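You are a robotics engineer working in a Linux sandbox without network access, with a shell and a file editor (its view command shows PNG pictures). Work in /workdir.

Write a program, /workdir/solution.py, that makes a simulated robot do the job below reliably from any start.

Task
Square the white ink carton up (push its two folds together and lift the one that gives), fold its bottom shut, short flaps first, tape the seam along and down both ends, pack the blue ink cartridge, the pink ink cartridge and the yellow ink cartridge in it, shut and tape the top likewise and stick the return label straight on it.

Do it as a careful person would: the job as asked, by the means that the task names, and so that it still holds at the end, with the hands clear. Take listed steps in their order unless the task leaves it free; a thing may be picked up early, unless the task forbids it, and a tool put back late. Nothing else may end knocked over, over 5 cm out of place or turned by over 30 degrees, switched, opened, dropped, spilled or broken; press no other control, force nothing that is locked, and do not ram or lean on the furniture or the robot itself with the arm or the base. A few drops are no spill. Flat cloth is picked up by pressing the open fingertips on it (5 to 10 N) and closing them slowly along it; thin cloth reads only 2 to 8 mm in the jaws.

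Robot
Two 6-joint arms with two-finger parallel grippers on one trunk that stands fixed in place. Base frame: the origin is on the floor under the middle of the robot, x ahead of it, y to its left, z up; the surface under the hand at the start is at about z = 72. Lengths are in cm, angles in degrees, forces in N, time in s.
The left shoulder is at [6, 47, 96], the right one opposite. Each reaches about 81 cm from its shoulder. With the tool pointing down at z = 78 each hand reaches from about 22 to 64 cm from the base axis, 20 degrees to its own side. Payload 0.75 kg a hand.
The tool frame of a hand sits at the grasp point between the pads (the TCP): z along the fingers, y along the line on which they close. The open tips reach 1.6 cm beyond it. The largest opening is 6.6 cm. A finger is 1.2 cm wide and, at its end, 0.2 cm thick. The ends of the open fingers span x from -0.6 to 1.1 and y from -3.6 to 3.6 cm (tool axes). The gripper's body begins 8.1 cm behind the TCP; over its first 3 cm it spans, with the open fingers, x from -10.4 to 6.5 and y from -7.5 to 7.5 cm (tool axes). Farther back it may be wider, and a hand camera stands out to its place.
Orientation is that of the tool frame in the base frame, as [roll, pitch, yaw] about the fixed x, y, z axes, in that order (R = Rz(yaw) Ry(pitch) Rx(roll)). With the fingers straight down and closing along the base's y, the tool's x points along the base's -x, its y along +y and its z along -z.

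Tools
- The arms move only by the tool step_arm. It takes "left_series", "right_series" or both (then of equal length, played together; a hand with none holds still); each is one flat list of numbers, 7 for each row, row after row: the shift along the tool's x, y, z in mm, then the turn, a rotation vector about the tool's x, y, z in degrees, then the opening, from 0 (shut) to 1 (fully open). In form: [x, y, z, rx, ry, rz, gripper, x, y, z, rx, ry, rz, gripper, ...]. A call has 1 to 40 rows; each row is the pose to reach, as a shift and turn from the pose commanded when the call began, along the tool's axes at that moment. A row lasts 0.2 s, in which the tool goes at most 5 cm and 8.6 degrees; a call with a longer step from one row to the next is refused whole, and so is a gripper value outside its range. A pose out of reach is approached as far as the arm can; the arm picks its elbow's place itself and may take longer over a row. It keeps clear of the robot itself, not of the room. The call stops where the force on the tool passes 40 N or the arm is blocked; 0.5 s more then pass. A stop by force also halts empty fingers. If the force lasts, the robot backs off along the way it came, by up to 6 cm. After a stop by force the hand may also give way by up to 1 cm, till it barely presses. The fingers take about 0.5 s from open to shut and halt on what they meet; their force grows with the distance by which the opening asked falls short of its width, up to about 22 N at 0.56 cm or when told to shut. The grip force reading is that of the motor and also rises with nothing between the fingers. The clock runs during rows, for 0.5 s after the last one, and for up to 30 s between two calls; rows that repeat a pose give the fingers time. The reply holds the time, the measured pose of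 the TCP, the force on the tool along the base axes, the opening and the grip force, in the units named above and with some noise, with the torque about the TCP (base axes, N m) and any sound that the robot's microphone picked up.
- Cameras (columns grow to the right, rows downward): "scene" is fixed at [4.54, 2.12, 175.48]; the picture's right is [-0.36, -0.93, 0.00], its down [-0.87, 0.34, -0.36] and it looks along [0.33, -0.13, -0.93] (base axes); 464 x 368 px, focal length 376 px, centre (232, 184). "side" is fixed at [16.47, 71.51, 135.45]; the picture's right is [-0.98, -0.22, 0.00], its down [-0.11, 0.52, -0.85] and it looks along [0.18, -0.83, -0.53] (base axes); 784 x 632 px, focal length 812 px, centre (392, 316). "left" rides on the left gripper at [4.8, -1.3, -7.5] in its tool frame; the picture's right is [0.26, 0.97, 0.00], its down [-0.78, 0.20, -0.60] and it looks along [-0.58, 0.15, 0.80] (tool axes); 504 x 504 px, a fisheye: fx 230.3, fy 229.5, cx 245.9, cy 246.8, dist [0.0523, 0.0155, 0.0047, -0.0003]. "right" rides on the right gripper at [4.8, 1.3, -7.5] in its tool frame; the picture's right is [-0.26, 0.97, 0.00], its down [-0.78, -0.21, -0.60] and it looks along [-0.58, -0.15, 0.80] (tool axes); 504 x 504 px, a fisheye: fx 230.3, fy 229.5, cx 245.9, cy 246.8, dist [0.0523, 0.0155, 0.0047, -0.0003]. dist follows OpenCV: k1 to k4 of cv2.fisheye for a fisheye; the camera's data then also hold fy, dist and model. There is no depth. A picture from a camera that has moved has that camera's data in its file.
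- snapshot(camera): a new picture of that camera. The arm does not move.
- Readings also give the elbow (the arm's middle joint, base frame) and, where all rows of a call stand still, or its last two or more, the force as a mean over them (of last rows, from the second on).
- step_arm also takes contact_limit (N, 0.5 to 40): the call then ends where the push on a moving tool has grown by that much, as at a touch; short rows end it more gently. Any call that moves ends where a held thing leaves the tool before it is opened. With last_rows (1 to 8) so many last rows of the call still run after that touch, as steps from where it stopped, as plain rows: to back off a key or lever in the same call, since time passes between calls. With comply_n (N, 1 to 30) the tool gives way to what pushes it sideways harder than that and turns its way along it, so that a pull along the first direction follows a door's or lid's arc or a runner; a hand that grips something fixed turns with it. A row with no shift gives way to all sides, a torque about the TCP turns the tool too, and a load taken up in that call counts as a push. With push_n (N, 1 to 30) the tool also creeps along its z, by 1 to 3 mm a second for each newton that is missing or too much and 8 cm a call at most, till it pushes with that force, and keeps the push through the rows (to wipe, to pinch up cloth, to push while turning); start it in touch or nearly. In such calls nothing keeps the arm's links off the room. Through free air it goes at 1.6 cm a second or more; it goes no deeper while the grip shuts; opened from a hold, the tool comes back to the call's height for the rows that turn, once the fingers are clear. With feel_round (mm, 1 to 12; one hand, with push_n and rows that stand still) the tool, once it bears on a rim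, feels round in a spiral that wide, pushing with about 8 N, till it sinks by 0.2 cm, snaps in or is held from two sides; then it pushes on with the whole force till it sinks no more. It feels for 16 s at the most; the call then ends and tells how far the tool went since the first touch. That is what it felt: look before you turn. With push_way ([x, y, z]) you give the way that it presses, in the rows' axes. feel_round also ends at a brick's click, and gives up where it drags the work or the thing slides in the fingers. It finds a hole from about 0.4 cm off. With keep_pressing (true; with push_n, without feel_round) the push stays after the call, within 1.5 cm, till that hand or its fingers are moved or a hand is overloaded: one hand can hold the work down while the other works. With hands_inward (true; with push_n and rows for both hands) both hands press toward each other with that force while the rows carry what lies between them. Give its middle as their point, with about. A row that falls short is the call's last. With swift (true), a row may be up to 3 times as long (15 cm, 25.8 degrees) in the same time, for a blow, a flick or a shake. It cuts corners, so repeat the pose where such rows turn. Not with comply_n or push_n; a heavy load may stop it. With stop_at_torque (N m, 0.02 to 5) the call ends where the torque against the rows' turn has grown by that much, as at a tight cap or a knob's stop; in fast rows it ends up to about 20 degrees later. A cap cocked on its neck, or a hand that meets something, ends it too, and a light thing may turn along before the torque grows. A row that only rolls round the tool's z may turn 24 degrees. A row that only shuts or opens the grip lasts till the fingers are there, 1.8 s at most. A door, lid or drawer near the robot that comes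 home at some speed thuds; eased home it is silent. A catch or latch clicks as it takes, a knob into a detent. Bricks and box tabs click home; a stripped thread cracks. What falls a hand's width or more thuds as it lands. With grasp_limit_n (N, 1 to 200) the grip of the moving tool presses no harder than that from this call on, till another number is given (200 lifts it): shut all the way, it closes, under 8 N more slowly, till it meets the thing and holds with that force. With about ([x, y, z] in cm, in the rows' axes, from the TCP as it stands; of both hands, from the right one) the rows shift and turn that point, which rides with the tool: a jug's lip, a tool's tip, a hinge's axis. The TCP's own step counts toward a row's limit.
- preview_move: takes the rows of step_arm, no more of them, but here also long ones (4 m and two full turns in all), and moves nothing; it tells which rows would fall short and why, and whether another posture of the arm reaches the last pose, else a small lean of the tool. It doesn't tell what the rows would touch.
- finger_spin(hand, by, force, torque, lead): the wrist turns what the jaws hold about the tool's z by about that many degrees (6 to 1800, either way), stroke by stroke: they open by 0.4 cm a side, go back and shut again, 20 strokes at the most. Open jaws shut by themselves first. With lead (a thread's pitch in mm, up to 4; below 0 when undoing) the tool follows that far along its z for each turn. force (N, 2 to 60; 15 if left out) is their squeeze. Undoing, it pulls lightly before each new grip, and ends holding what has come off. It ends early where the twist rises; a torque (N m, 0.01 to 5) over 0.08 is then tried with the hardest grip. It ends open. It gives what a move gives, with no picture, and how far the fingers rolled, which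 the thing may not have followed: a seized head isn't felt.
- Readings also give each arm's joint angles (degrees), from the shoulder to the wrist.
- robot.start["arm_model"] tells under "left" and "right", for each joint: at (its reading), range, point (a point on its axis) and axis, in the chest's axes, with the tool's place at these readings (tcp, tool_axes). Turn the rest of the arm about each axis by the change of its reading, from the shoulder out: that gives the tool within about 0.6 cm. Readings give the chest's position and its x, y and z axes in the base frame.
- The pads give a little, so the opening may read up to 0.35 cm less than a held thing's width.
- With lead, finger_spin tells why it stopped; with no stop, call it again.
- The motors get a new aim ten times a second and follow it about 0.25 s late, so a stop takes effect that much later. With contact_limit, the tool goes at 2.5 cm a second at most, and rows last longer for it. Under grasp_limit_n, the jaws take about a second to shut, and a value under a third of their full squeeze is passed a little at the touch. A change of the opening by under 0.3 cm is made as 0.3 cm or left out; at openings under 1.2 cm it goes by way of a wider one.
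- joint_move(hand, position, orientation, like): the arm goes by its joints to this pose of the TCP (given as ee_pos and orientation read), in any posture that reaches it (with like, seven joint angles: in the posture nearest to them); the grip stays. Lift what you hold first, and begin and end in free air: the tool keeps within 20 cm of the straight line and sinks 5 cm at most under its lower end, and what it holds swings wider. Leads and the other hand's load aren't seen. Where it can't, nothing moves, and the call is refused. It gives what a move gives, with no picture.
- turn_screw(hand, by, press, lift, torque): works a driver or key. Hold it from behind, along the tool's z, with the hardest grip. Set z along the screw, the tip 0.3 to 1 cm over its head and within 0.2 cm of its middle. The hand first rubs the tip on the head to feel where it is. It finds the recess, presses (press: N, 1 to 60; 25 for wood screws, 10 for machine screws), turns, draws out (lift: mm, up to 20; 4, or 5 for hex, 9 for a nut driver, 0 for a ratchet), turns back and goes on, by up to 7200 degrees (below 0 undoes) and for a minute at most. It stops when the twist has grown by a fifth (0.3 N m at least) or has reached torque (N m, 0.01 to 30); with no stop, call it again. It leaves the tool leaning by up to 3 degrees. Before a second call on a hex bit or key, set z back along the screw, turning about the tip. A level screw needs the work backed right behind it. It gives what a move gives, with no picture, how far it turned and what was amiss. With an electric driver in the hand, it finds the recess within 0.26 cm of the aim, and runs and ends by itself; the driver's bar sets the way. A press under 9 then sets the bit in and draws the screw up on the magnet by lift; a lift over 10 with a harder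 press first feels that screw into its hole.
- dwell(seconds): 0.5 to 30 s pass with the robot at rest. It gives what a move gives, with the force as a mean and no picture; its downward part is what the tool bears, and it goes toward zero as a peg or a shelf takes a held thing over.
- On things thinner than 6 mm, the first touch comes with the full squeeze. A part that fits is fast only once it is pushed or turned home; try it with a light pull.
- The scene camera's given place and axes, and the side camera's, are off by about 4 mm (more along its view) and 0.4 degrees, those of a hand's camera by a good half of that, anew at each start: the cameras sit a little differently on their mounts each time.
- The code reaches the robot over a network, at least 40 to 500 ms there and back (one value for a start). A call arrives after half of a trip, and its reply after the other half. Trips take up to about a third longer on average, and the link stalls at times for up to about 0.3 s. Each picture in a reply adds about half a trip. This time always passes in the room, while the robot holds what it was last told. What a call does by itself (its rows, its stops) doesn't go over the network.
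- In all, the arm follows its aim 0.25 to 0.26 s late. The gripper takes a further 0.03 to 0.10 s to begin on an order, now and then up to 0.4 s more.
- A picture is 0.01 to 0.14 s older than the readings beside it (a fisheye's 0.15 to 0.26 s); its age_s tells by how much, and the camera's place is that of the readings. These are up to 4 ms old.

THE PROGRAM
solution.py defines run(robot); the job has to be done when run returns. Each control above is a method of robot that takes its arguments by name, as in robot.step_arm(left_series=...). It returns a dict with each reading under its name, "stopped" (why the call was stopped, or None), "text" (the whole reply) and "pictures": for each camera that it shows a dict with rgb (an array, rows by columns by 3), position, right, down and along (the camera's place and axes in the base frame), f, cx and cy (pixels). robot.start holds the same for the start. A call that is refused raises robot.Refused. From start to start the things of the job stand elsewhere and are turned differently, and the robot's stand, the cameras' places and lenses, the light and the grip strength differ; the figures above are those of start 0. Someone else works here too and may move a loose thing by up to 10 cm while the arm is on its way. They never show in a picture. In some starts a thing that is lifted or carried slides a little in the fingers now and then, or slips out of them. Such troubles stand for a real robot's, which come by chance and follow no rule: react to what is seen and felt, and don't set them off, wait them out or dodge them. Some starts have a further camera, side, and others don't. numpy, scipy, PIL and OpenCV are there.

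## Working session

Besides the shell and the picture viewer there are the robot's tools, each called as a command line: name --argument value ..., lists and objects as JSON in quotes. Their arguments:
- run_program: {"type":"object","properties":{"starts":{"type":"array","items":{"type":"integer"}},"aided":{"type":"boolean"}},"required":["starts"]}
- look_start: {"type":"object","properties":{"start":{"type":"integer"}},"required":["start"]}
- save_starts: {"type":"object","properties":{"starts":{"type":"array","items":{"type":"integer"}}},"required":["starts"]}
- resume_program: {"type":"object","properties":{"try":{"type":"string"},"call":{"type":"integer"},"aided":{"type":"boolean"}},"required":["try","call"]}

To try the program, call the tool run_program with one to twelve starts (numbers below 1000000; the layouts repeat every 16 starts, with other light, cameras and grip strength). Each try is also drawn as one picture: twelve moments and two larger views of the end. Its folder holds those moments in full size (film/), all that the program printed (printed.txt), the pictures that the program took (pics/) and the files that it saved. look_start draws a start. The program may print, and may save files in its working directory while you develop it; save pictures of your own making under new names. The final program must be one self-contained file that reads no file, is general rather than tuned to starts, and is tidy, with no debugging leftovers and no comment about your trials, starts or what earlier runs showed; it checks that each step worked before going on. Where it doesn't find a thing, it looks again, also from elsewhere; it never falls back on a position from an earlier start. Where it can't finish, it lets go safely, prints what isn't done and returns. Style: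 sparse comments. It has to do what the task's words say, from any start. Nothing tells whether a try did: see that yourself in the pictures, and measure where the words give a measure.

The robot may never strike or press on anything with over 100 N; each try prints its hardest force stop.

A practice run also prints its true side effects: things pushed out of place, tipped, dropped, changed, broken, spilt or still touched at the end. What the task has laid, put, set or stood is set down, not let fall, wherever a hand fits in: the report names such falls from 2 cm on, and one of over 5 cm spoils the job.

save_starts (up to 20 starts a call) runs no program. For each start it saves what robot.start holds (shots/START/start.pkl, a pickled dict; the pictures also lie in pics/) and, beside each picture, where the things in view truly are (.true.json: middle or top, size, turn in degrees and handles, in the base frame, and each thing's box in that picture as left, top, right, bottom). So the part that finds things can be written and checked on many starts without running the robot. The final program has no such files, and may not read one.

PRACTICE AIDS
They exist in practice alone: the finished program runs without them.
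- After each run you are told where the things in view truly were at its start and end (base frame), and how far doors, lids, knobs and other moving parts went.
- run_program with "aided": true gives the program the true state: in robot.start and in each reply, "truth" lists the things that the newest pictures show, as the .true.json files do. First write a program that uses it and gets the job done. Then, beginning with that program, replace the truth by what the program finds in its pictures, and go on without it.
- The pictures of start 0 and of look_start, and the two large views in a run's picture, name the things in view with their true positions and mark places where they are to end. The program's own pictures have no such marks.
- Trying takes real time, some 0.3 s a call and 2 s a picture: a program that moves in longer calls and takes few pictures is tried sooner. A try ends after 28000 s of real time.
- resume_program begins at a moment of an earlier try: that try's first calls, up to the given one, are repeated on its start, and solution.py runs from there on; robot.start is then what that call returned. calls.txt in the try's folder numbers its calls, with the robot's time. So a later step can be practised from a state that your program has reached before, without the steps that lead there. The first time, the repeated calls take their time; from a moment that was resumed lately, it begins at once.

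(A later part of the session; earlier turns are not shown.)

```bash
cd /workdir; cat dev/things.py
```

```text
HALF, CARD, FLAP, LENGTH = np.array([11.15, 7.68]), 0.35, 7.5, 12.55
RIM = {'down': 17.4, 'up': 9.95}
WORKING, FOLDING, PACKING, CLEAR = np.array([[39.5, -10.5, 139], [40, -6.5, 128], [41, -3.3, 128], [49.5, 6, 0]])
SPOT = np.array([42., -9])
OTHER = {'left': 'right', 'right': 'left', 'short': 'long', 'long': 'short'}
FACING = {'left': np.eye(4), 'right': pose(R=rot(Z, 180))}
ORIENTATIONS = [(azimuth, tilt, roll) for azimuth in range(0, 360, 15) for tilt in (0, 13, 22, 31, 40, 50, 60)
                for roll in range(0, 360, 30) if tilt or not roll]
KINDS, WIDTH = ('short', 'long'), {'short': HALF[1], 'long': HALF[0]}
CARTRIDGE, LABEL = np.array([1.5, 4.5, 2.6]), np.array([5.7, 3.8])
COLOURS = ('blue', 'pink', 'yellow')
CARTRIDGES = [colour + ' cartridge' for colour in COLOURS]


class Failed(Exception):
    pass


    """A step is to be begun anew."""


class Thing:
    """Something that stands or lies on the table, placed by x, y, yaw and perhaps further numbers."""
    height, spread, yaws, marks, view = TABLE, [3, 3, 8], range(0, 360, 15), 0, None

    def __init__(self, x, y, yaw):
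        self.numbers, self.frame = np.array([x, y, yaw]), placed(x, y, self.height, yaw)

    def at(self, numbers):
        return type(self)(*numbers)

    def box(self):
        return self.frame @ self.body[0], self.body[1]

    def solids(self):
        return [corners(self.box())]

    def cover(self):
        return [self.box()]

    def seen(self, view):
        return view.pale

    def guesses(self):
        return [self.numbers]

    def found(self, rig, view, wide=False):
        """The thing as a view shows it, near this place or anywhere; None if it doesn't."""
        known = view.free(rig, [box for name in set(self.hiders) & set(rig.things) - {self.name, rig.held} for box in rig.things[name].cover()])
        starts = [[*x[:2], yaw, *x[3:]] for x in self.guesses() for yaw in (self.yaws if wide else x[2] + np.array([0, -10, 10]))]
        seen = closed(self.seen(view) * known, view.pixels(self.marks / 2))
        area, quality, x = view.locate(seen, known, lambda x: self.at(x).solids(), starts, self.spread, 45 if wide else 12)
        thing = self.at(x)
        thing.view, thing.area = view, area
        thing.quality = rig.fitted = quality  #D
        return thing if quality > 0.5 else None


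class Leaflet(Thing):
    name, yaws, hiders = 'leaflet', range(-30, 31, 15), ()
    body = span([0, -21.1, 0], [0.3, 21.1, 29.7], pose(R=rot(Y, 30)))


class Label(Thing):
    """The label on its feeder, x from its free end into the feeder."""
    name, height, yaws, marks, hiders = 'label', 79.5, range(-60, 61, 15), 2, ('leaflet', 'carton')
    body = span([-5.7, -6, -7.5], [8.6, 6, 0])

    def at(self, numbers):
        return Label(*numbers[:2], wrap(numbers[2], 180))

    def solids(self):
        return [corners(span([*-LABEL, 0], [*LABEL, 0], self.frame))]

    def seen(self, view):
        return view.pale * ramp(view.bright, 0.55, 0.85)


class Gun(Thing):
    """The lying tape gun; its frame is in the roller, x away from the handle."""
    name, height, hiders = 'gun', 74.9, ('leaflet', 'carton')
    body = span([-29.5, -1.2, -2.9], [1.2, 11.3, 2.9])

    def solids(self):
        return [apply(self.frame, part) for part in GUN_BLUE]

    def cover(self):
        return [span([-29.4, 2, -1.5], [-15, 8, 1.5], self.frame), span([-15.5, 1, -2.6], [-5.5, 11, 2.6], self.frame), span([-6, -1, -2.6], [1, 4, 2.6], self.frame)]

    def seen(self, view):
        return view.tints['blue']


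class Cartridge(Thing):
    yaws, marks, hiders = range(0, 180, 20), 0.8, ('leaflet', 'label', 'carton', 'gun', *CARTRIDGES)

    def __init__(self, colour, half, *numbers):
        self.colour, self.name, self.half, self.height, self.body = colour, colour + ' cartridge', half, TABLE + half[2], span(-half, half)
        super().__init__(*numbers)

    def at(self, numbers):
        return Cartridge(self.colour, self.half, *numbers)

    def found(self, rig, view, wide=False):
        """One that has slipped out of the hand may have toppled."""
        ways = [self, Cartridge(self.colour, self.half[::-1], *self.numbers)][:1 + (rig.count['slips', self.name] > 0)]
        fits = filter(None, (Thing.found(way, rig, view, wide) for way in ways))
        return max(fits, key=lambda fit: fit.area * (1.08 if fit.height == self.height else 1), default=None)

    def seen(self, view):
        own = view.tints[self.colour]
        rest = np.maximum(view.pale, ramp(-view.bright, -0.36, -0.26)) * (1 + own - sum(view.tints.values()))
        return np.maximum(own, rest * grown(blur(own, 1) > 0.4, view.pixels(3)))


class Flat(Thing):
    """The lying carton: its frame is under the middle of the wall that stays on the table, x along the folds."""
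    name, spread, yaws, hiders = 'carton', [3, 3, 8, 12], range(-45, 46, 9), ('leaflet', 'label', 'gun', *CARTRIDGES)

    def __init__(self, x, y, yaw, skew=2.):
        super().__init__(x, y, yaw)
        self.numbers, self.skew = np.array([x, y, yaw, skew]), abs(skew)

    def rise(self, skew=None):
        return np.array([0, -15 * cos(skew or self.skew), 0.35 + 15 * sin(skew or self.skew)])

    def box(self):
        return span([-LENGTH, self.rise()[1] - 11.2, 0], [LENGTH, 11.2, self.rise()[2] + CARD], self.frame)

    def solids(self):
        wall = corners(span([-LENGTH, -11.1, 0], [LENGTH, 11.1, CARD]))
        return [apply(self.frame, np.vstack([wall, wall + self.rise()]))]

    def guesses(self):
        return [[*self.numbers[:3], skew] for skew in (self.skew, 2, 35)]


class Carton(Thing):
    """The standing carton: its frame lies level with the short flaps' hinges, x toward the left hand's end."""
    name, yaws, hiders = 'carton', range(10, 190, 6), Flat.hiders

    def __init__(self, way, x, y, yaw, skew=90., *angles):
        self.way, self.middle, self.yaw, self.skew = way, np.array([x, y]), wrap(yaw - 100, 180) + 100, skew
        self.frame = placed(x, y, TABLE + RIM[way], self.yaw)
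        self.bent = dict(zip(itertools.product(HANDS, KINDS), angles or [0] * 4))

    @property
    def numbers(self):
        return np.array([*self.middle, self.yaw, self.skew, *self.bent.values()])

    @property
    def spread(self):
        return [3, 3, 8, 10 if self.way == 'down' else 3, *[0.05 if angle > 89 or abs(angle) < 1 else 12 for angle in self.bent.values()]]

    @property
    def marks(self):
        return 10 * (min(self.bent.values()) > 89)

    def at(self, numbers):
        return Carton(self.way, *numbers, *self.numbers[len(numbers):])

    def bend(self, **angles):
        self.bent.update({(hand, kind): angle for hand in HANDS for kind, angle in angles.items()})

    def hinge(self, hand, kind):
        """A flap's frame: x out of the carton, y along the hinge."""
        if kind == 'short':
            return self.frame @ FACING[hand] @ placed(HALF[0], 0, 0, self.skew - 90)
        side = -1 if self.yaw > 90 else 1
        return self.frame @ FACING[hand] @ placed(side * HALF[1] * cos(self.skew), side * HALF[1] * sin(self.skew), 0.4, side * 90)

    def flaps(self, *kinds):
        return [span([-CARD / 2, -WIDTH[kind], 0], [CARD / 2, WIDTH[kind], FLAP], self.hinge(hand, kind) @ pose(R=rot(Y, -angle)))
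                for (hand, kind), angle in self.bent.items() if kind in kinds]

    def walls(self):
        return [span([-CARD / 2, -WIDTH[kind], -RIM[self.way]], [CARD / 2, WIDTH[kind], 0], self.hinge(hand, kind)) for hand, kind in self.bent]

    def cover(self):
        return self.walls() + self.flaps(*KINDS)

    def solids(self):
        parts = [corners(box) for box in self.cover()]
        return parts + [np.vstack(parts[:4])] * (self.way == 'up')

    def box(self, flaps=True):
        out = 0.3 + flaps * FLAP * sin(-min(0, *self.bent.values()))
        above = flaps * (1 + FLAP * cos(min(90, *map(abs, self.bent.values()))))
        half = HALF * [1, sin(self.skew)] + [HALF[1] * abs(cos(self.skew)) + out, out]
        return span([*-half, -RIM[self.way]], [*half, above], self.frame)

    def beyond(self, hand, kind):
        """The other hand's half of the room."""
        return span([-40, -40, -20], [-WIDTH[OTHER[kind]] - 0.7, 40, 40], self.hinge(hand, kind))

    def guesses(self):
        return [self.numbers + np.eye(8)[3] * self.spread[3] * more for more in (0, -1, 1, -2, 2)]


LOOKOUTS = [np.array([waist, -8, 92, 0, 88, roll]) for waist, roll in ((20, 0), (45, 90), (0, -90))]


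def views(rig):
    """Views of the table: with the arms out of the way, then from the hands."""
    rig.swing(**PARKED)
    yield View(rig.picture('scene'))
    for angles in LOOKOUTS:
        rig.swing(**{hand: angles * MIRROR[hand] for hand in HANDS})
        yield from (View(rig.picture(hand)) for hand in HANDS)


def find(rig, *guesses):
    """Looks for a thing, which may be as any of the guesses has it, and notes where the others are now."""
    name = guesses[0].name
    rig.things[name] = guesses[0]
    for view in views(rig):
        for wide in (False, True):
            if fits := [thing for guess in guesses if (thing := guess.found(rig, view, wide))]:
                rig.things[name] = thing = max(fits, key=lambda thing: thing.area)
                for other in rig.things.values() if view.camera.name == 'scene' else ():
                    rig.things[other.name] = other is not thing and other.found(rig, view) or other
                report(rig, 'find', thing, guesses[0], wide)  #D
                return thing
            print('  !! not found', name, view.camera.name, wide, rig.fitted)  #D
    raise Failed(f'the {name} is not to be seen')


def apart(a, b):
    return np.linalg.norm(a.numbers[:2] - b.numbers[:2]) > 1.3 or abs(wrap(a.numbers[2] - b.numbers[2], 180)) > 8 or a.height != b.height


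def confirm(rig, thing, camera='scene'):
    """Makes sure that a thing was not moved while the hands were on their way."""
    doubted = rig.doubted.pop(thing.name, None)
    if not doubted or apart(doubted, thing):
        seen = thing.found(rig, View(rig.picture(camera)))
        report(rig, 'confirm', seen, thing, camera)  #D
        if not seen or apart(seen, thing):
            rig.doubted[thing.name], rig.things[thing.name] = thing, seen or thing
            raise Again(f'the {thing.name} has moved')


def approach(rig, thing, opening, camera='scene', **paths):
    rig.swing(**paths, grip={hand: opening for hand in paths})
    rig.learn(*paths)
    confirm(rig, thing, camera)


def survey(rig):
    if not (calibrate(rig) or calibrate(rig)):
        raise Failed('the arms and cameras do not agree')
    view = next(views(rig))
    rig.table, middle = see_table(view), (45, 0, 0)
    for guess in (Leaflet(95, 0, 0), Flat(*middle), Label(50, 30, 0), Gun(60, -40, 0), *[Cartridge(colour, CARTRIDGE, 45, -25, 0) for colour in COLOURS]):
        rig.things[guess.name] = guess.found(rig, view, wide=True) or find(rig, guess)
        report(rig, 'survey', rig.things[guess.name], guess, '')  #D
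    rig.home = rig.things['gun']
    return True
```

```bash
cd /workdir; cat dev/rig.py
```

```text
NOTHING = np.zeros((0, 3))
SOFTNESS = np.array([0.33, 0.29, 0.16, 0.8, 0.5, 3])
FOLDED = 147


def toward(azimuth, tilt, roll=0):
    """Fingers leaning from straight down toward an azimuth; at roll 0 the housing is on top."""
    return rot(Z, azimuth) @ rot(Y, -tilt) @ np.diag([-1., 1, -1]) @ rot(Z, roll)


def tip_pose(p, R, point=TIP):
    return pose(np.asarray(p, float) - R @ point, R)


def strain(hand, paths, near):
    """How badly an arm follows each of some paths of poses, and the joint angles to begin with."""
    Q, spare = postures(hand, paths)
    cost = (overrun(Q, 8) + 0.1 * overrun(Q, 30)).sum(-1).max(-1) / 3 + np.maximum(0, 25 - np.abs(Q[..., 4])).max(-1) / 15
    cost += (3 * np.maximum(0, 1.5 - spare) + 0.1 * np.maximum(0, 5 - spare)).max(-1)
    cost += np.maximum(0, Q[..., 2] - FOLDED).max(-1) / 2
    cost += 20 * (np.abs(np.diff(Q, axis=-2)) > 150).any((-1, -2)) + np.abs(Q[..., 0, :] - near).sum(-1) / 1000
    side = cost.argmin(0)
    return cost.min(0), np.where(side[..., None], Q[1, ..., 0, :], Q[0, ..., 0, :])


def best_joints(hand, path, near):
    """Joint angles for the first of some poses, in the posture that serves them all."""
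    path = path if isinstance(path, list) else [path]
    return strain(hand, np.array([blend(A, B, s) for A, B in zip(path, path[1:]) for s in (0, 0.25, 0.5, 0.75)] + path[-1:]), near)[1]


def choose(rig, options, make, boxes, opening=0, spared=4, dislike=None, margin=1.5, cargo=None):
    """The option whose paths of poses suit the arms best and leave the hands most room, and what it costs."""
    options = list(options)
    made = [make(*option) for option in options]
    paths = {hand: np.array([path[hand] for path in made]) for hand in made[0]}
    cost = sum(strain(hand, P, rig.arms[hand].aim)[0] for hand, P in paths.items())
    cost = cost + [dislike(*option) if dislike else 0 for option in options]
    skin = hull(opening, spared) if cargo is None else np.vstack([hull(opening, spared), cargo])
    best, least = 0, math.inf
    for batch in np.array_split(np.argsort(cost), math.ceil(len(cost) / 30)):
        if cost[batch[0]] >= least:
            break
        total = cost[batch]
        for P in paths.values():
            points = skin @ P[batch, :, :3, :3].swapaxes(-1, -2) + P[batch, :, None, :3, 3]
            room = np.array([clearance(points, box).min(-1) for box in boxes])
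            total = total + np.maximum(0, margin - room).max(0) + 3 * np.maximum(0, 0.4 - room).sum(0)
        if total.min() < least:
            best, least = batch[total.argmin()], total.min()
    explain(rig, make, options[best], least, made[best], boxes, skin)  #D
    return options[best], least


def flatten(rows):
    return [round(float(v), 4) for move, opening in rows for v in (*move[:3, 3] * 10, *rotvec(move[:3, :3]), opening)]


def overrun(q, margin=0):
    return np.maximum(0, np.maximum(LIMITS[:, 0] + margin - q, q - LIMITS[:, 1] + margin))


class Arm:
    def __init__(self, hand):
        self.hand = hand
        self.offset, self.bias = np.zeros(6), np.zeros(6)
        self.mount = np.eye(4)
        self.grip = 1.
        self.point, self.push = TIP, np.zeros(3)
        self.load_at, self.load = TIP, 0.
        self.cargo = NOTHING

    def read(self, reply):
        get = lambda key: reply[f'{self.hand}_{key}']
        self.reading = pose(get('ee_pos'), Rotation.from_euler('xyz', get('orientation'), degrees=True).as_matrix())
        self.angles = np.delete(get('joint angles'), 2) * MIRROR[self.hand]
        self.opening, self.force = get('opening'), np.array(get('force'))

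    def restart(self, push=0 * Z):
        """Guesses the commanded pose, after the robot has changed it by itself."""
        self.sent, self.aim, self.push, self.adrift = self.command(self.q, 0, push), self.q, push, True

    @property
    def q(self):
        return self.angles + self.offset

    @property
    def at(self):
        return chain(self.hand, self.q)[0] @ inverse(chain(self.hand, self.angles)[0]) @ self.reading

    @property
    def goal(self):
        return chain(self.hand, self.aim)[0]

    @property
    def tip(self):
        return apply(self.at, TIP)

    @property
    def lag(self):
        return apply(self.goal, TIP) - self.tip

    def boxes(self):
        tool, points, _ = chain(self.hand, self.q)
        links = [span([-4, -4, -3], [4, 4, 33], pose(a, aim(b - a, Y))) for a, b in zip(points[1:3], points[2:4])]
        return hand_boxes(tool) + links

    def command(self, q, sense, push):
        """The pose to ask for, so that the joints get to q against friction, droop, load and push."""
        T, points, axes = chain(self.hand, q)
        moments = np.cross(apply(T, self.point) - points, push) + np.cross(apply(T, self.load_at) - points, self.load * Z)
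        give = SOFTNESS * (moments * axes).sum(1) / 100
        lever = np.linalg.norm((apply(T, [0, 0, -8]) - SHOULDER[self.hand])[:2]) / 30
        friction = np.array([0.15, 0.15 + 0.55 * lever, 0.39, 0.18, 0.25, 0.18])
        droop = np.array([-0.1, 0.85 - 0.8 * lever, -0.1, 0, 0, 0])
        return chain(self.hand, q - self.offset + self.bias + droop + give + sense * friction)[0]


class Rig:
    def __init__(self, robot):
        self.robot = robot
        self.arms = {hand: Arm(hand) for hand in HANDS}
        self.left, self.right = self.arms.values()
        self.scene_fix = np.eye(4)
        self.things, self.doubted, self.held, self.way_back, self.home = {}, {}, None, None, None
        self.sounds, self.count = [], collections.Counter()
        self.read(robot.start)
        for arm in self.arms.values():
            arm.sent, arm.aim, arm.adrift = arm.reading, arm.q, False

    def read(self, reply):
        self.reply = reply
        self.sounds += re.findall(r'heard:(.*)', reply['text'])
        for arm in self.arms.values():
            arm.read(reply)
        return reply

    def plan(self, goals, speed, turn):
        """Joint rows through lists of goals: poses are reached in a line, joint angles by the joints."""
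        rows = [{hand: self.arms[hand].aim for hand in goals}]
        for k in range(max(map(len, goals.values()))):
            first = rows[-1]
            ends = {hand: path[min(k, len(path) - 1)] for hand, path in goals.items()}
            starts = {hand: chain(hand, q)[0] for hand, q in first.items()}
            done, stride = 0., 1.
            while done < 1 - 1e-9:
                stride = min(stride * 1.5, 1 - done)
                for _ in range(12):
                    row, load = {}, 0
                    for hand, end in ends.items():
                        last, s = rows[-1][hand], done + stride
                        if end.ndim == 1:
                            row[hand] = first[hand] + s * (end - first[hand])
                        else:
                            row[hand] = solve_joints(hand, blend(starts[hand], end, s), last)
                        shift, angle = gap(chain(hand, last)[0], chain(hand, row[hand])[0])
                        load = max(load, shift / speed, angle / turn, np.abs(row[hand] - last).max() / 13)
                    if load <= 1:
                        break
                    stride *= max(0.3, 0.97 / load)
                done += stride
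                rows.append(row)
        return rows

    def go(self, speed=2.5, turn=6., hold=2, grip=None, ease=False, push=None, options=None, **goals):
        """Moves one hand or both; tells whether all of the way was gone. With ease the jaws move in step with it."""
        rows = self.plan({hand: g if isinstance(g, list) else [g] for hand, g in goals.items()}, speed, turn)
        return self.follow(rows, hold, grip, ease, push, options)

    def follow(self, rows, hold=2, grip=None, ease=False, push=None, options=None):
        arms, moving = [self.arms[hand] for hand in rows[0]], len(rows) - 1
        changes = [(push or {}).get(arm.hand, arm.push) - arm.push for arm in arms]
        ramp = max(1, math.ceil(np.linalg.norm(changes, axis=1).max() / 4))
        rows += [rows[-1]] * (max(0, ramp - moving) + max(1, 2 * hold))
        senses, steps = np.zeros((len(arms), 6)), []
        for k, (last, row) in enumerate(zip(rows, rows[1:]), 1):
            senses = np.clip(senses + [(row[hand] - last[hand]) / 0.12 for hand in row], -1, 1) * (k < len(rows) - 1)
            steps.append([])
            for arm, sense, change in zip(arms, senses, changes):
                force = arm.push + change * min(1, k / ramp)
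                opening = np.interp(k if ease else moving, [0, moving], [arm.grip, (grip or {}).get(arm.hand, arm.grip)])
                steps[-1].append((arm.command(row[arm.hand], sense, force), row[arm.hand], force, opening))
        return self.play(arms, steps, options or {})

    def play(self, arms, steps, options):
        """Sends steps of pose, joints, push and opening; goes on after stops that only tell of jaws losing touch."""
        for _ in range(12):
            rows, last = [], [arm.sent for arm in arms]
            for step in steps:
                parts = 1 + int(np.max([np.divide(gap(T, end[0]), [4.8, 8.4]) for T, end in zip(last, step)]))
                rows += [[(blend(T, end[0], (i + 1) / parts), *end[1:]) for T, end in zip(last, step)] for i in range(parts)]
                last = [end[0] for end in step]
            series = {arm.hand + '_series': flatten((inverse(arm.sent) @ T, opening) for T, _, _, opening in column)
                      for arm, column in zip(arms, zip(*rows[:40]))}
            reply = self.read(self.robot.step_arm(**series, **options))
            short = re.search(r'out of reach.*?row (\d+)', reply['text'])
            slipped = re.search(r'stopped in row (\d+).*held thing left', reply['text'])
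            done = int((slipped or short)[1]) if slipped or short else min(40, len(rows))
            for arm, reached in zip(arms, rows[done - 1]):
                arm.sent, arm.aim, arm.push, arm.grip = reached
                if np.abs(arm.q - arm.aim).max() > 25:
                    arm.aim = solve_joints(arm.hand, arm.goal, arm.q)
            for arm in self.arms.values() if reply['stopped'] else ():
                arm.restart()
            if short or reply['stopped'] and not slipped:
                return False
            steps = rows[max(0, done - 2):] if slipped or reply['stopped'] else rows[done:]
            if not steps:
                return True
        return False

    def press(self, arm, goal, way, force, wait):
        """Waits some rows, then moves a hand by what it lacks to a pose, while the robot keeps up a push one way."""
        move = inverse(arm.at) @ goal
        count = 1 + int(gap(arm.at, goal)[0] / 0.6)
        rows = flatten((blend(np.eye(4), move, np.clip(k / count, 0, 1)), arm.grip) for k in range(1 - wait, count + 2))
        self.read(self.robot.step_arm(**{arm.hand + '_series': rows}, push_n=force, push_way=(way @ arm.at[:3, :3]).tolist()))
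        arm.restart((force + 2) * way)

    def swing(self, grip=None, speed=3.5, **goals):
        """Goes by the joints, round what is in the way, to joint angles, a pose or the first of some poses."""
        ends = {hand: g if np.shape(g) == (6,) else best_joints(hand, g, self.arms[hand].aim) for hand, g in goals.items()}
        for part in (1, 0.5, 0.3):
            self.travel(ends, grip, part * speed)
            for arm in map(self.arms.get, ends):
                if arm.adrift:
                    self.cross(arm, arm.aim)
            if max(np.abs(self.arms[hand].q - end).max() for hand, end in ends.items()) < 12:
                return
        raise Again('an arm did not get where it should')

    def travel(self, ends, grip, speed):
        paths = {}
        for hand, end in ends.items():
            other = self.arms[HANDS[hand == 'left']]
            boxes = self.room()
            for q in (other.aim, ends.get(other.hand, other.aim)):
                boxes += hand_boxes(chain(other.hand, q)[0])
            paths[hand] = route(self.arms[hand], end, boxes)
        count = max(map(len, paths.values()))
        rows = self.plan({hand: path if len(path) == count else np.linspace(self.arms[hand].aim, path[0], count + 1)[1:] for hand, path in paths.items()}, speed, 7.5)
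        straight = lambda row: [hand for hand in row if abs(row[hand][4]) < 12]
        runs = [list(run) for _, run in itertools.groupby(rows, key=lambda row: bool(straight(row)))]
        for run, after in zip(runs, [*runs[1:], rows[-1:]]):
            if straight(run[0]):
                for hand in {hand for row in run for hand in straight(row)}:
                    self.cross(self.arms[hand], after[0][hand])
            elif not self.follow([{hand: self.arms[hand].aim for hand in paths}, *run], grip=grip):
                return

    def cross(self, arm, q):
        """Leads an arm by its joints: that works near a straight wrist too, and leaves no doubt about the commanded pose."""
        T = arm.command(q, 0, arm.push)
        try:
            self.read(self.robot.joint_move(hand=arm.hand, position=T[:3, 3].tolist(), like=np.insert((q - arm.offset) * MIRROR[arm.hand], 2, 0).tolist(),
                                            orientation=Rotation.from_matrix(T[:3, :3]).as_euler('xyz', degrees=True).tolist()))
            arm.sent, arm.aim, arm.adrift = T, q, False
        except self.robot.Refused:
            print('  !! refused')  #D
            self.go(**{arm.hand: q})

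    def boxes(self, *but):
        return [thing.box() for name, thing in self.things.items() if name not in (*but, self.held)]

    def room(self, *but):
        return FURNITURE + self.boxes(*but)

    def wait(self, seconds):
        self.read(self.robot.dwell(seconds=seconds))

    def heard(self, sound):
        """How often a sound was heard since last asked."""
        count = sum(len(re.findall(r'\b' + sound, line)) for line in self.sounds)
        self.sounds = [line.replace(sound, '') for line in self.sounds]
        return count

    def jaws(self, wait=3, options=None, **openings):
        return self.go(hold=wait, grip=openings, options=options, **{hand: self.arms[hand].aim for hand in openings})

    def learn(self, *hands):
        """In free air: takes what the joints still lack as their bias."""
        for hand in hands:
            arm = self.arms[hand]
            if np.abs(arm.aim - arm.q).max() < 4:
                arm.bias, arm.aim = arm.bias + arm.aim - arm.q, arm.q

    def picture(self, camera):
        return self.placed(camera, self.robot.snapshot(camera=camera)['pictures'][camera])

    def placed(self, name, picture):
        camera = Camera(picture)
        camera.name = name
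        if name in HANDS:
            arm = self.arms[name]
            camera.angles = arm.angles
            camera.in_hand = inverse(chain(name, arm.angles)[0]) @ camera.T
            camera.T = chain(name, arm.q)[0] @ arm.mount @ camera.in_hand
        else:
            camera.T = camera.T @ self.scene_fix
        return camera


def hull(opening, spared=0):
    """Points on the surface of a hand, in its tool frame, save for so many cm of the fingertips."""
    points = [[0.35 + edge * (0.55 + 0.32 * back), side * (3.3 * opening + 0.2 + 0.38 * back), 1.6 - back]
              for back in np.arange(spared, 7.5, 1.2) for edge in (-1, 0, 1) for side in (-1, 1)]
    return np.vstack([points, *[box_points(box, 2.2) for box in HAND_PARTS]])


def clearance(points, box):
    frame, half = box
    outside = np.abs(apply(inverse(frame), points)) - half
    return (np.linalg.norm(np.maximum(outside, 0), axis=-1) + np.minimum(outside.max(-1), 0)).min(-1)


def span(low, high, frame=np.eye(4)):
    low, high = np.asarray(low, float), np.asarray(high, float)
    return frame @ pose((low + high) / 2), (high - low) / 2


def box_points(box, step=4):
    frame, half = box
    grid = np.meshgrid(*[np.linspace(-h, h, 1 + math.ceil(2 * h / step)) for h in half])
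    points = np.stack(grid, -1).reshape(-1, 3)
    return apply(frame, points[(np.abs(points) > half - 1e-6).any(1)])


FURNITURE = [span([-35, -70, 76.5], [15, 70, 83.5]), span([0, -150, 0], [150, 150, TABLE]), span([-35, -36, 83.5], [15, 36, 97])]
HAND_PARTS = [span([-2.7, -7.6, -10.2], [2, 7.6, -7.4]), span([-11, -2.2, -13.5], [-4, 2.2, -9]), span([4.3, -2.2, -10], [6.5, 2.2, -7]),
              span([-2, -2, -22], [2, 2, -12])]
HAND_BOXES = [span([-2, -4, -7], [2.5, 4, 1.6]), span([-11, -7.5, -14], [6.5, 7.5, -7]), span([-3, -3, -25], [3, 3, -14])]


def hand_boxes(T):
    return [(T @ frame, half) for frame, half in HAND_BOXES]


def bodies(hand, Q, points):
    """Where points of a hand, and its forearm, are at many sets of joint angles."""
    Q = np.atleast_2d(Q)
    turned = lambda axes, *angles: Rotation.from_euler(axes, np.column_stack(angles), degrees=True).as_matrix()
    elbow = SHOULDER[hand] + turned('ZY', Q[:, 0], Q[:, 1] + CRANK)[..., 2] * UPPER
    fore = turned('ZY', Q[:, 0], Q[:, 1] + Q[:, 2] - 90)
    tool = fore @ turned('XYX', *Q[:, 3:].T) @ TOOL_AT_ZERO
    tcp = elbow + fore[..., 0] * FORE + tool[..., 2] * HAND
    sleeve = np.array([[x, y, z] for x in (12, 18, 24, 30) for y in (-2.5, 2.5) for z in (-2.5, 2.5)])
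    return np.concatenate([points @ tool.transpose(0, 2, 1) + tcp[:, None], sleeve @ fore.transpose(0, 2, 1) + elbow[:, None]], 1)


def route(arm, end, boxes, margin=2.5):
    """Joint angles by way of which an arm gets to others with the most room."""
    start, points = arm.aim, np.vstack([hull(arm.grip)[::2], arm.cargo])
    room = lambda P: np.array([clearance(P, box) for box in boxes])
    rims = bodies(arm.hand, [start, end], points)
    at_rims = room(rims)

    def lack(path):
        Q = np.vstack([np.linspace(a, b, 2 + int(np.abs(b - a).max() / 5)) for a, b in zip([start, *path], path)])
        P = bodies(arm.hand, Q, points)
        away = np.linalg.norm(P[:, None] - rims, axis=-1).max(-1)
        needed = np.minimum(margin, (at_rims[:, None] - 0.3 + 0.1 * away).min(-1))
        return (needed - room(P)).max()

    random = np.random.default_rng(0)
    best, least = [end], lack([end])
    for reach in (8, 16, 28, 45):
        vias = start + (end - start) * random.uniform([0, 0.5], [0.5, 1], (50, 2))[..., None]
        vias += reach * (random.normal(size=(50, 2, 6)) * [0.5, 0.4, 0.5, 0.3, 0.6, 0.3] + [0, -0.8, 0, 0, 0, 0])
        paths = [[*np.clip(via, LIMITS[:, 0] + 8, LIMITS[:, 1] - [8, 8, 178 - FOLDED, 8, 8, 8]), end] for via in vias]
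        for path in sorted(paths, key=lambda path: np.abs(np.diff([start, *path], axis=0)).max(1).sum()):
            if least <= 0:
                return best
            if (found := lack(path)) < least:
                best, least = path, found
    print('  !! no route', arm.hand, least)  #D
    return best
```

```bash
cd /workdir; awk '/^ck after 1/{f=1} f' runs/086_start20/out.txt | cut -c1-220 | head -120
```

```text
ck after 1 100 t 250 real 485
#### 2 fold its bottom shut
find q0.91 carton 40.9,-8.2,70.3,99.1,0,-0,0,-0 err 0.2,0.1,0.3,0.6,nan,nan,-1,nan | off 0.0,0.0,0.0 
  choose carry [ 0.  -3.  24.   0.  57.7] 2.1
  choose carry [  0.    0.    0.  180.   57.7] 0.2
confirm q0.73 carton 40.9,-8.1,70.3,99.4,0,0,0,-0 err 0.2,0.2,0.3,0.9,0,0,-1,0 | off 0.0,0.1,0.0 scene
107carried l 30.0,52.1,108.1 lag -0.1,0.0,-0.1 F -1,1,-1 | r 34.9,-12.1,95.7 lag -0.2,-0.1,0.6 F 1,-0,-2 |  C=[34.3, -12.3, 86.2]/-53/93 fb=-2 LW=90 rb=1
ck round 110 t 285 real 538
find q0.88 carton 40.9,-7.5,128.1,88.6,0,-0,0,-0 err 0.3,-0.0,1.1,-1.4,nan,nan,-1,-0 | off 0.9,-1.0,0.1 
  choose pinch [  0   8 180] 0.9
  choose pinch [0 8 0] 0.3
confirm q0.86 carton 41.0,-7.5,128.4,89.4,0,-0,0,-0 err 0.3,-0.0,1.4,-0.4,0,0,-1,-0 | off 0.0,-0.0,0.3 scene
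116pinched l 34.0,1.3,93.9 lag 0.1,-0.0,-0.0 F -0,0,-0 | r 48.0,-16.4,94.0 lag -0.2,0.1,-0.1 F -0,-2,1 |  C=[34.8, -12.4, 84.7]/-52/90 bt=1 lb=1 LW=90 rb=1
  choose fingertip [300  22 300] 0.4
121half l 35.6,-0.8,94.6 lag 0.3,-0.2,-0.4 F -7,9,-1 | r 48.3,-16.9,94.0 lag -0.5,0.6,-0.1 F 2,-2,0 |  C=[35.1, -12.9, 84.8]/-52/90 ft=-1 lb=27 LW=89 rb=2
122folded l 37.2,-2.9,89.4 lag -0.1,0.3,-0.7 F 0,-1,4 | r 48.1,-16.5,94.0 lag -0.3,0.3,-0.1 F 1,-1,0 |  C=[34.9, -12.6, 84.7]/-52/90 bt=1 ft=-1 lb=94 LW=90 rb=1
  choose crease [100   8   2] 1.4
127astride l 33.7,-1.3,86.9 lag -0.2,-0.0,-0.2 F -0,0,2 | r 48.0,-16.4,94.0 lag -0.2,0.1,-0.1 F 1,-1,0 |  C=[34.7, -12.4, 84.7]/-52/90 bt=1 ft=-1 lb=118 LW=90
  !! 128 ['stopped in row 6 (left hand): the held thing left the tool; the commanded pose is now the measured one']
129creased l 32.7,-0.4,86.6 lag 0.0,0.0,0.1 F 2,-5,5 | r 48.1,-16.5,94.0 lag -0.0,0.1,0.1 F 1,1,1 |  C=[34.8, -12.5, 84.7]/-52/90 bt=1 lb=158 LW=90
136backed l 31.7,1.1,87.4 lag -0.0,0.0,0.0 F 2,-4,2 | r 48.1,-16.5,94.0 lag -0.0,0.0,0.1 F 1,-0,1 |  C=[34.8, -12.5, 84.7]/-52/90 lb=96 LW=90
  choose fingertip [120  13 120] 0.9
142half l 31.7,1.1,87.3 lag -0.0,-0.1,0.1 F -1,0,2 | r 46.6,-14.6,94.6 lag -0.6,0.6,-0.4 F 2,-3,1 |  C=[34.8, -12.5, 84.6]/-52/90 lb=96 LW=90 rb=29
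143folded l 31.7,1.2,87.3 lag -0.0,-0.1,0.1 F -0,-0,0 | r 44.7,-12.2,89.2 lag 0.0,-0.1,-0.5 F -1,-1,2 |  C=[34.8, -12.4, 84.6]/-52/90 bt=1 lb=96 LW=90 rb=94
  choose crease [90  8  2] 0.6
148astride l 31.7,1.2,87.3 lag -0.0,-0.1,0.1 F -1,-0,-0 | r 48.3,-13.9,87.1 lag -0.0,0.2,-0.4 F -5,-4,1 |  C=[34.8, -12.4, 84.6]/-52/90 bt=1 lb=96 LW=89 rb=116
149creased l 31.7,1.2,87.3 lag -0.0,-0.1,0.1 F 1,0,1 | r 49.0,-14.7,87.1 lag 0.0,0.1,-0.4 F -4,-3,2 |  C=[34.7, -12.6, 84.6]/-52/90 bt=1 lb=96 LW=90 rb=148
154sprung l 33.3,-1.1,98.7 lag 0.1,-0.1,0.2 F 3,-3,1 | r 48.4,-13.9,99.1 lag 0.1,0.1,-0.2 F 1,1,0 |  C=[34.8, -12.6, 84.6]/-51/90 ft=1 lb=96 LW=90 rb=89
ck round 155 t 393 real 755
find q0.93 carton 41.2,-7.8,129.3,88.8,95,0,95,-0 err 0.4,-0.0,0.3,-1.2,nan,nan,nan,-0 | off 0.2,-0.3,1.2 
  choose pinch [  0   0 180] 1.0
confirm q0.81 carton 41.2,-7.8,129.3,88.7,95,0,95,-0 err 0.4,0.0,0.3,-1.0,-1,1,6,-0 | off 0.0,-0.0,-0.0 scene
162pinched l 29.8,52.0,108.6 lag 0.0,0.1,-0.5 F -0,-0,-0 | r 35.2,-12.6,94.2 lag 0.0,-0.1,0.1 F 2,3,-0 |  C=[34.8, -12.6, 84.6]/-51/90 bt=1 ft=1 lb=96 LW=90 rb=89
  choose fingertip [270  50 180] 1.2
165half l 46.2,-3.6,96.0 lag -1.2,-1.0,-1.0 F 10,-2,4 | r 35.1,-12.7,94.2 lag 0.1,0.0,0.1 F -0,-0,3 |  C=[34.7, -12.7, 84.6]/-51/90 bb=14 bt=1 fb=2 ft=1 lb=96 LW=89 rb=89
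166folded l 42.9,-6.5,91.4 lag -0.1,0.1,-1.5 F -1,1,3 | r 35.1,-12.7,94.2 lag 0.1,0.0,0.1 F -1,1,0 |  C=[34.6, -12.7, 84.6]/-51/90 bb=79 bt=1 fb=1 ft=2 lb=96 LW=88 rb=89
169pressed l 42.5,-6.3,90.3 lag 0.2,-0.2,-0.4 F 1,-0,13 | r 35.1,-12.7,94.2 lag 0.1,0.0,0.1 F 0,1,1 |  C=[34.6, -12.7, 84.6]/-51/90 bb=90 bt=1 fb=1 ft=2 lb=96 LW=89 rb=90
  choose fingertip [90 31  0] 0.3
174half l 42.4,-6.3,90.0 lag 0.3,-0.2,-0.0 F 2,-1,13 | r 37.2,-11.2,95.1 lag 0.2,0.3,-0.2 F -7,-6,-3 |  C=[36.5, -11.3, 84.7]/-51/91 bb=90 bt=13 fb=7 ft=-1 lb=96 LW=89 rb=92
175folded l 43.0,-5.8,89.7 lag -0.2,-0.7,0.3 F 6,1,12 | r 39.9,-8.8,92.2 lag -0.3,-0.3,-2.5 F -9,-9,16 |  C=[37.3, -10.6, 84.6]/-51/91 bb=90 bt=19 fb=48 ft=-2 lb=95 LW=89 rb=93
179shut l 44.1,-5.0,100.5 lag 0.3,-0.1,-0.3 F 0,-1,-0 | r 37.9,-10.6,99.6 lag -0.1,0.1,0.6 F 2,2,-1 |  C=[37.6, -10.5, 84.6]/-50/90 bb=53 bt=8 fb=26 ft=-1 lb=95 LW=89 rb=89
ck round 181 t 457 real 884
find q0.93 carton 43.7,-5.7,129.6,89.2,81,50,93,31 err 0.2,-0.1,-0.4,-0.8,nan,nan,nan,nan | off 2.6,2.1,0.2 
  choose carry [  0.    3.  -24.  180.   -1.6] 1.1
  choose carry [  1.    0.    0.  180.   -1.6] 0.3
confirm q0.85 carton 43.7,-5.6,129.5,91.1,83,50,93,31 err 0.1,0.1,-0.5,2.3,-13,-4,4,4 | off -0.0,0.1,-0.0 scene
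188carried l 29.6,51.8,108.1 lag 0.3,0.3,-0.0 F 1,1,-0 | r 33.8,-11.3,95.8 lag 0.1,0.1,0.5 F 3,2,0 |  C=[37.6, -10.5, 84.6]/-50/90 bb=53 fb=26 ft=-1 lb=95 LW=89 rb=89
ck round 191 t 490 real 937
find q0.93 carton 43.7,-5.7,129.5,89.3,79,49,93,31 err 0.2,-0.1,-0.5,-0.7,nan,nan,nan,nan | off 3.7,0.8,1.5 
  choose carry [  0.    3.  -24.  180.   -1.5] 1.1
  choose carry [  1.    0.    0.  180.   -1.5] 0.3
confirm q0.85 carton 43.7,-5.7,129.5,90.2,82,49,93,31 err 0.1,0.0,-0.5,1.4,-13,-5,4,5 | off 0.1,0.0,0.0 scene
198carried l 29.5,51.8,108.0 lag 0.3,0.3,-0.0 F 0,-1,0 | r 33.7,-11.2,96.3 lag 0.2,0.1,0.0 F 2,2,0 |  C=[37.6, -10.5, 84.6]/-50/90 bb=53 fb=26 ft=-1 lb=95 LW=89 rb=89
ck round 201 t 522 real 986
find q0.92 carton 43.7,-5.7,129.5,89.2,78,48,93,32 err 0.2,-0.1,-0.5,-0.8,nan,nan,nan,nan | off 3.7,0.8,1.5 
  choose carry [  0.    3.  -24.  180.   -1.5] 1.1
  choose carry [  1.    0.    0.  180.   -1.5] 0.3
confirm q0.85 carton 43.7,-5.6,129.6,90.3,80,48,93,32 err 0.2,0.1,-0.4,1.5,-15,-5,4,5 | off 0.1,0.0,0.1 scene
208carried l 29.5,51.8,108.1 lag 0.3,0.3,-0.0 F 1,-0,1 | r 33.9,-11.0,96.0 lag 0.0,-0.1,0.3 F -0,2,-1 |  C=[37.6, -10.5, 84.6]/-50/90 bb=53 fb=26 ft=-1 lb=95 LW=89 rb=89
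ck round 211 t 554 real 1030
FAILED it does not work out
```

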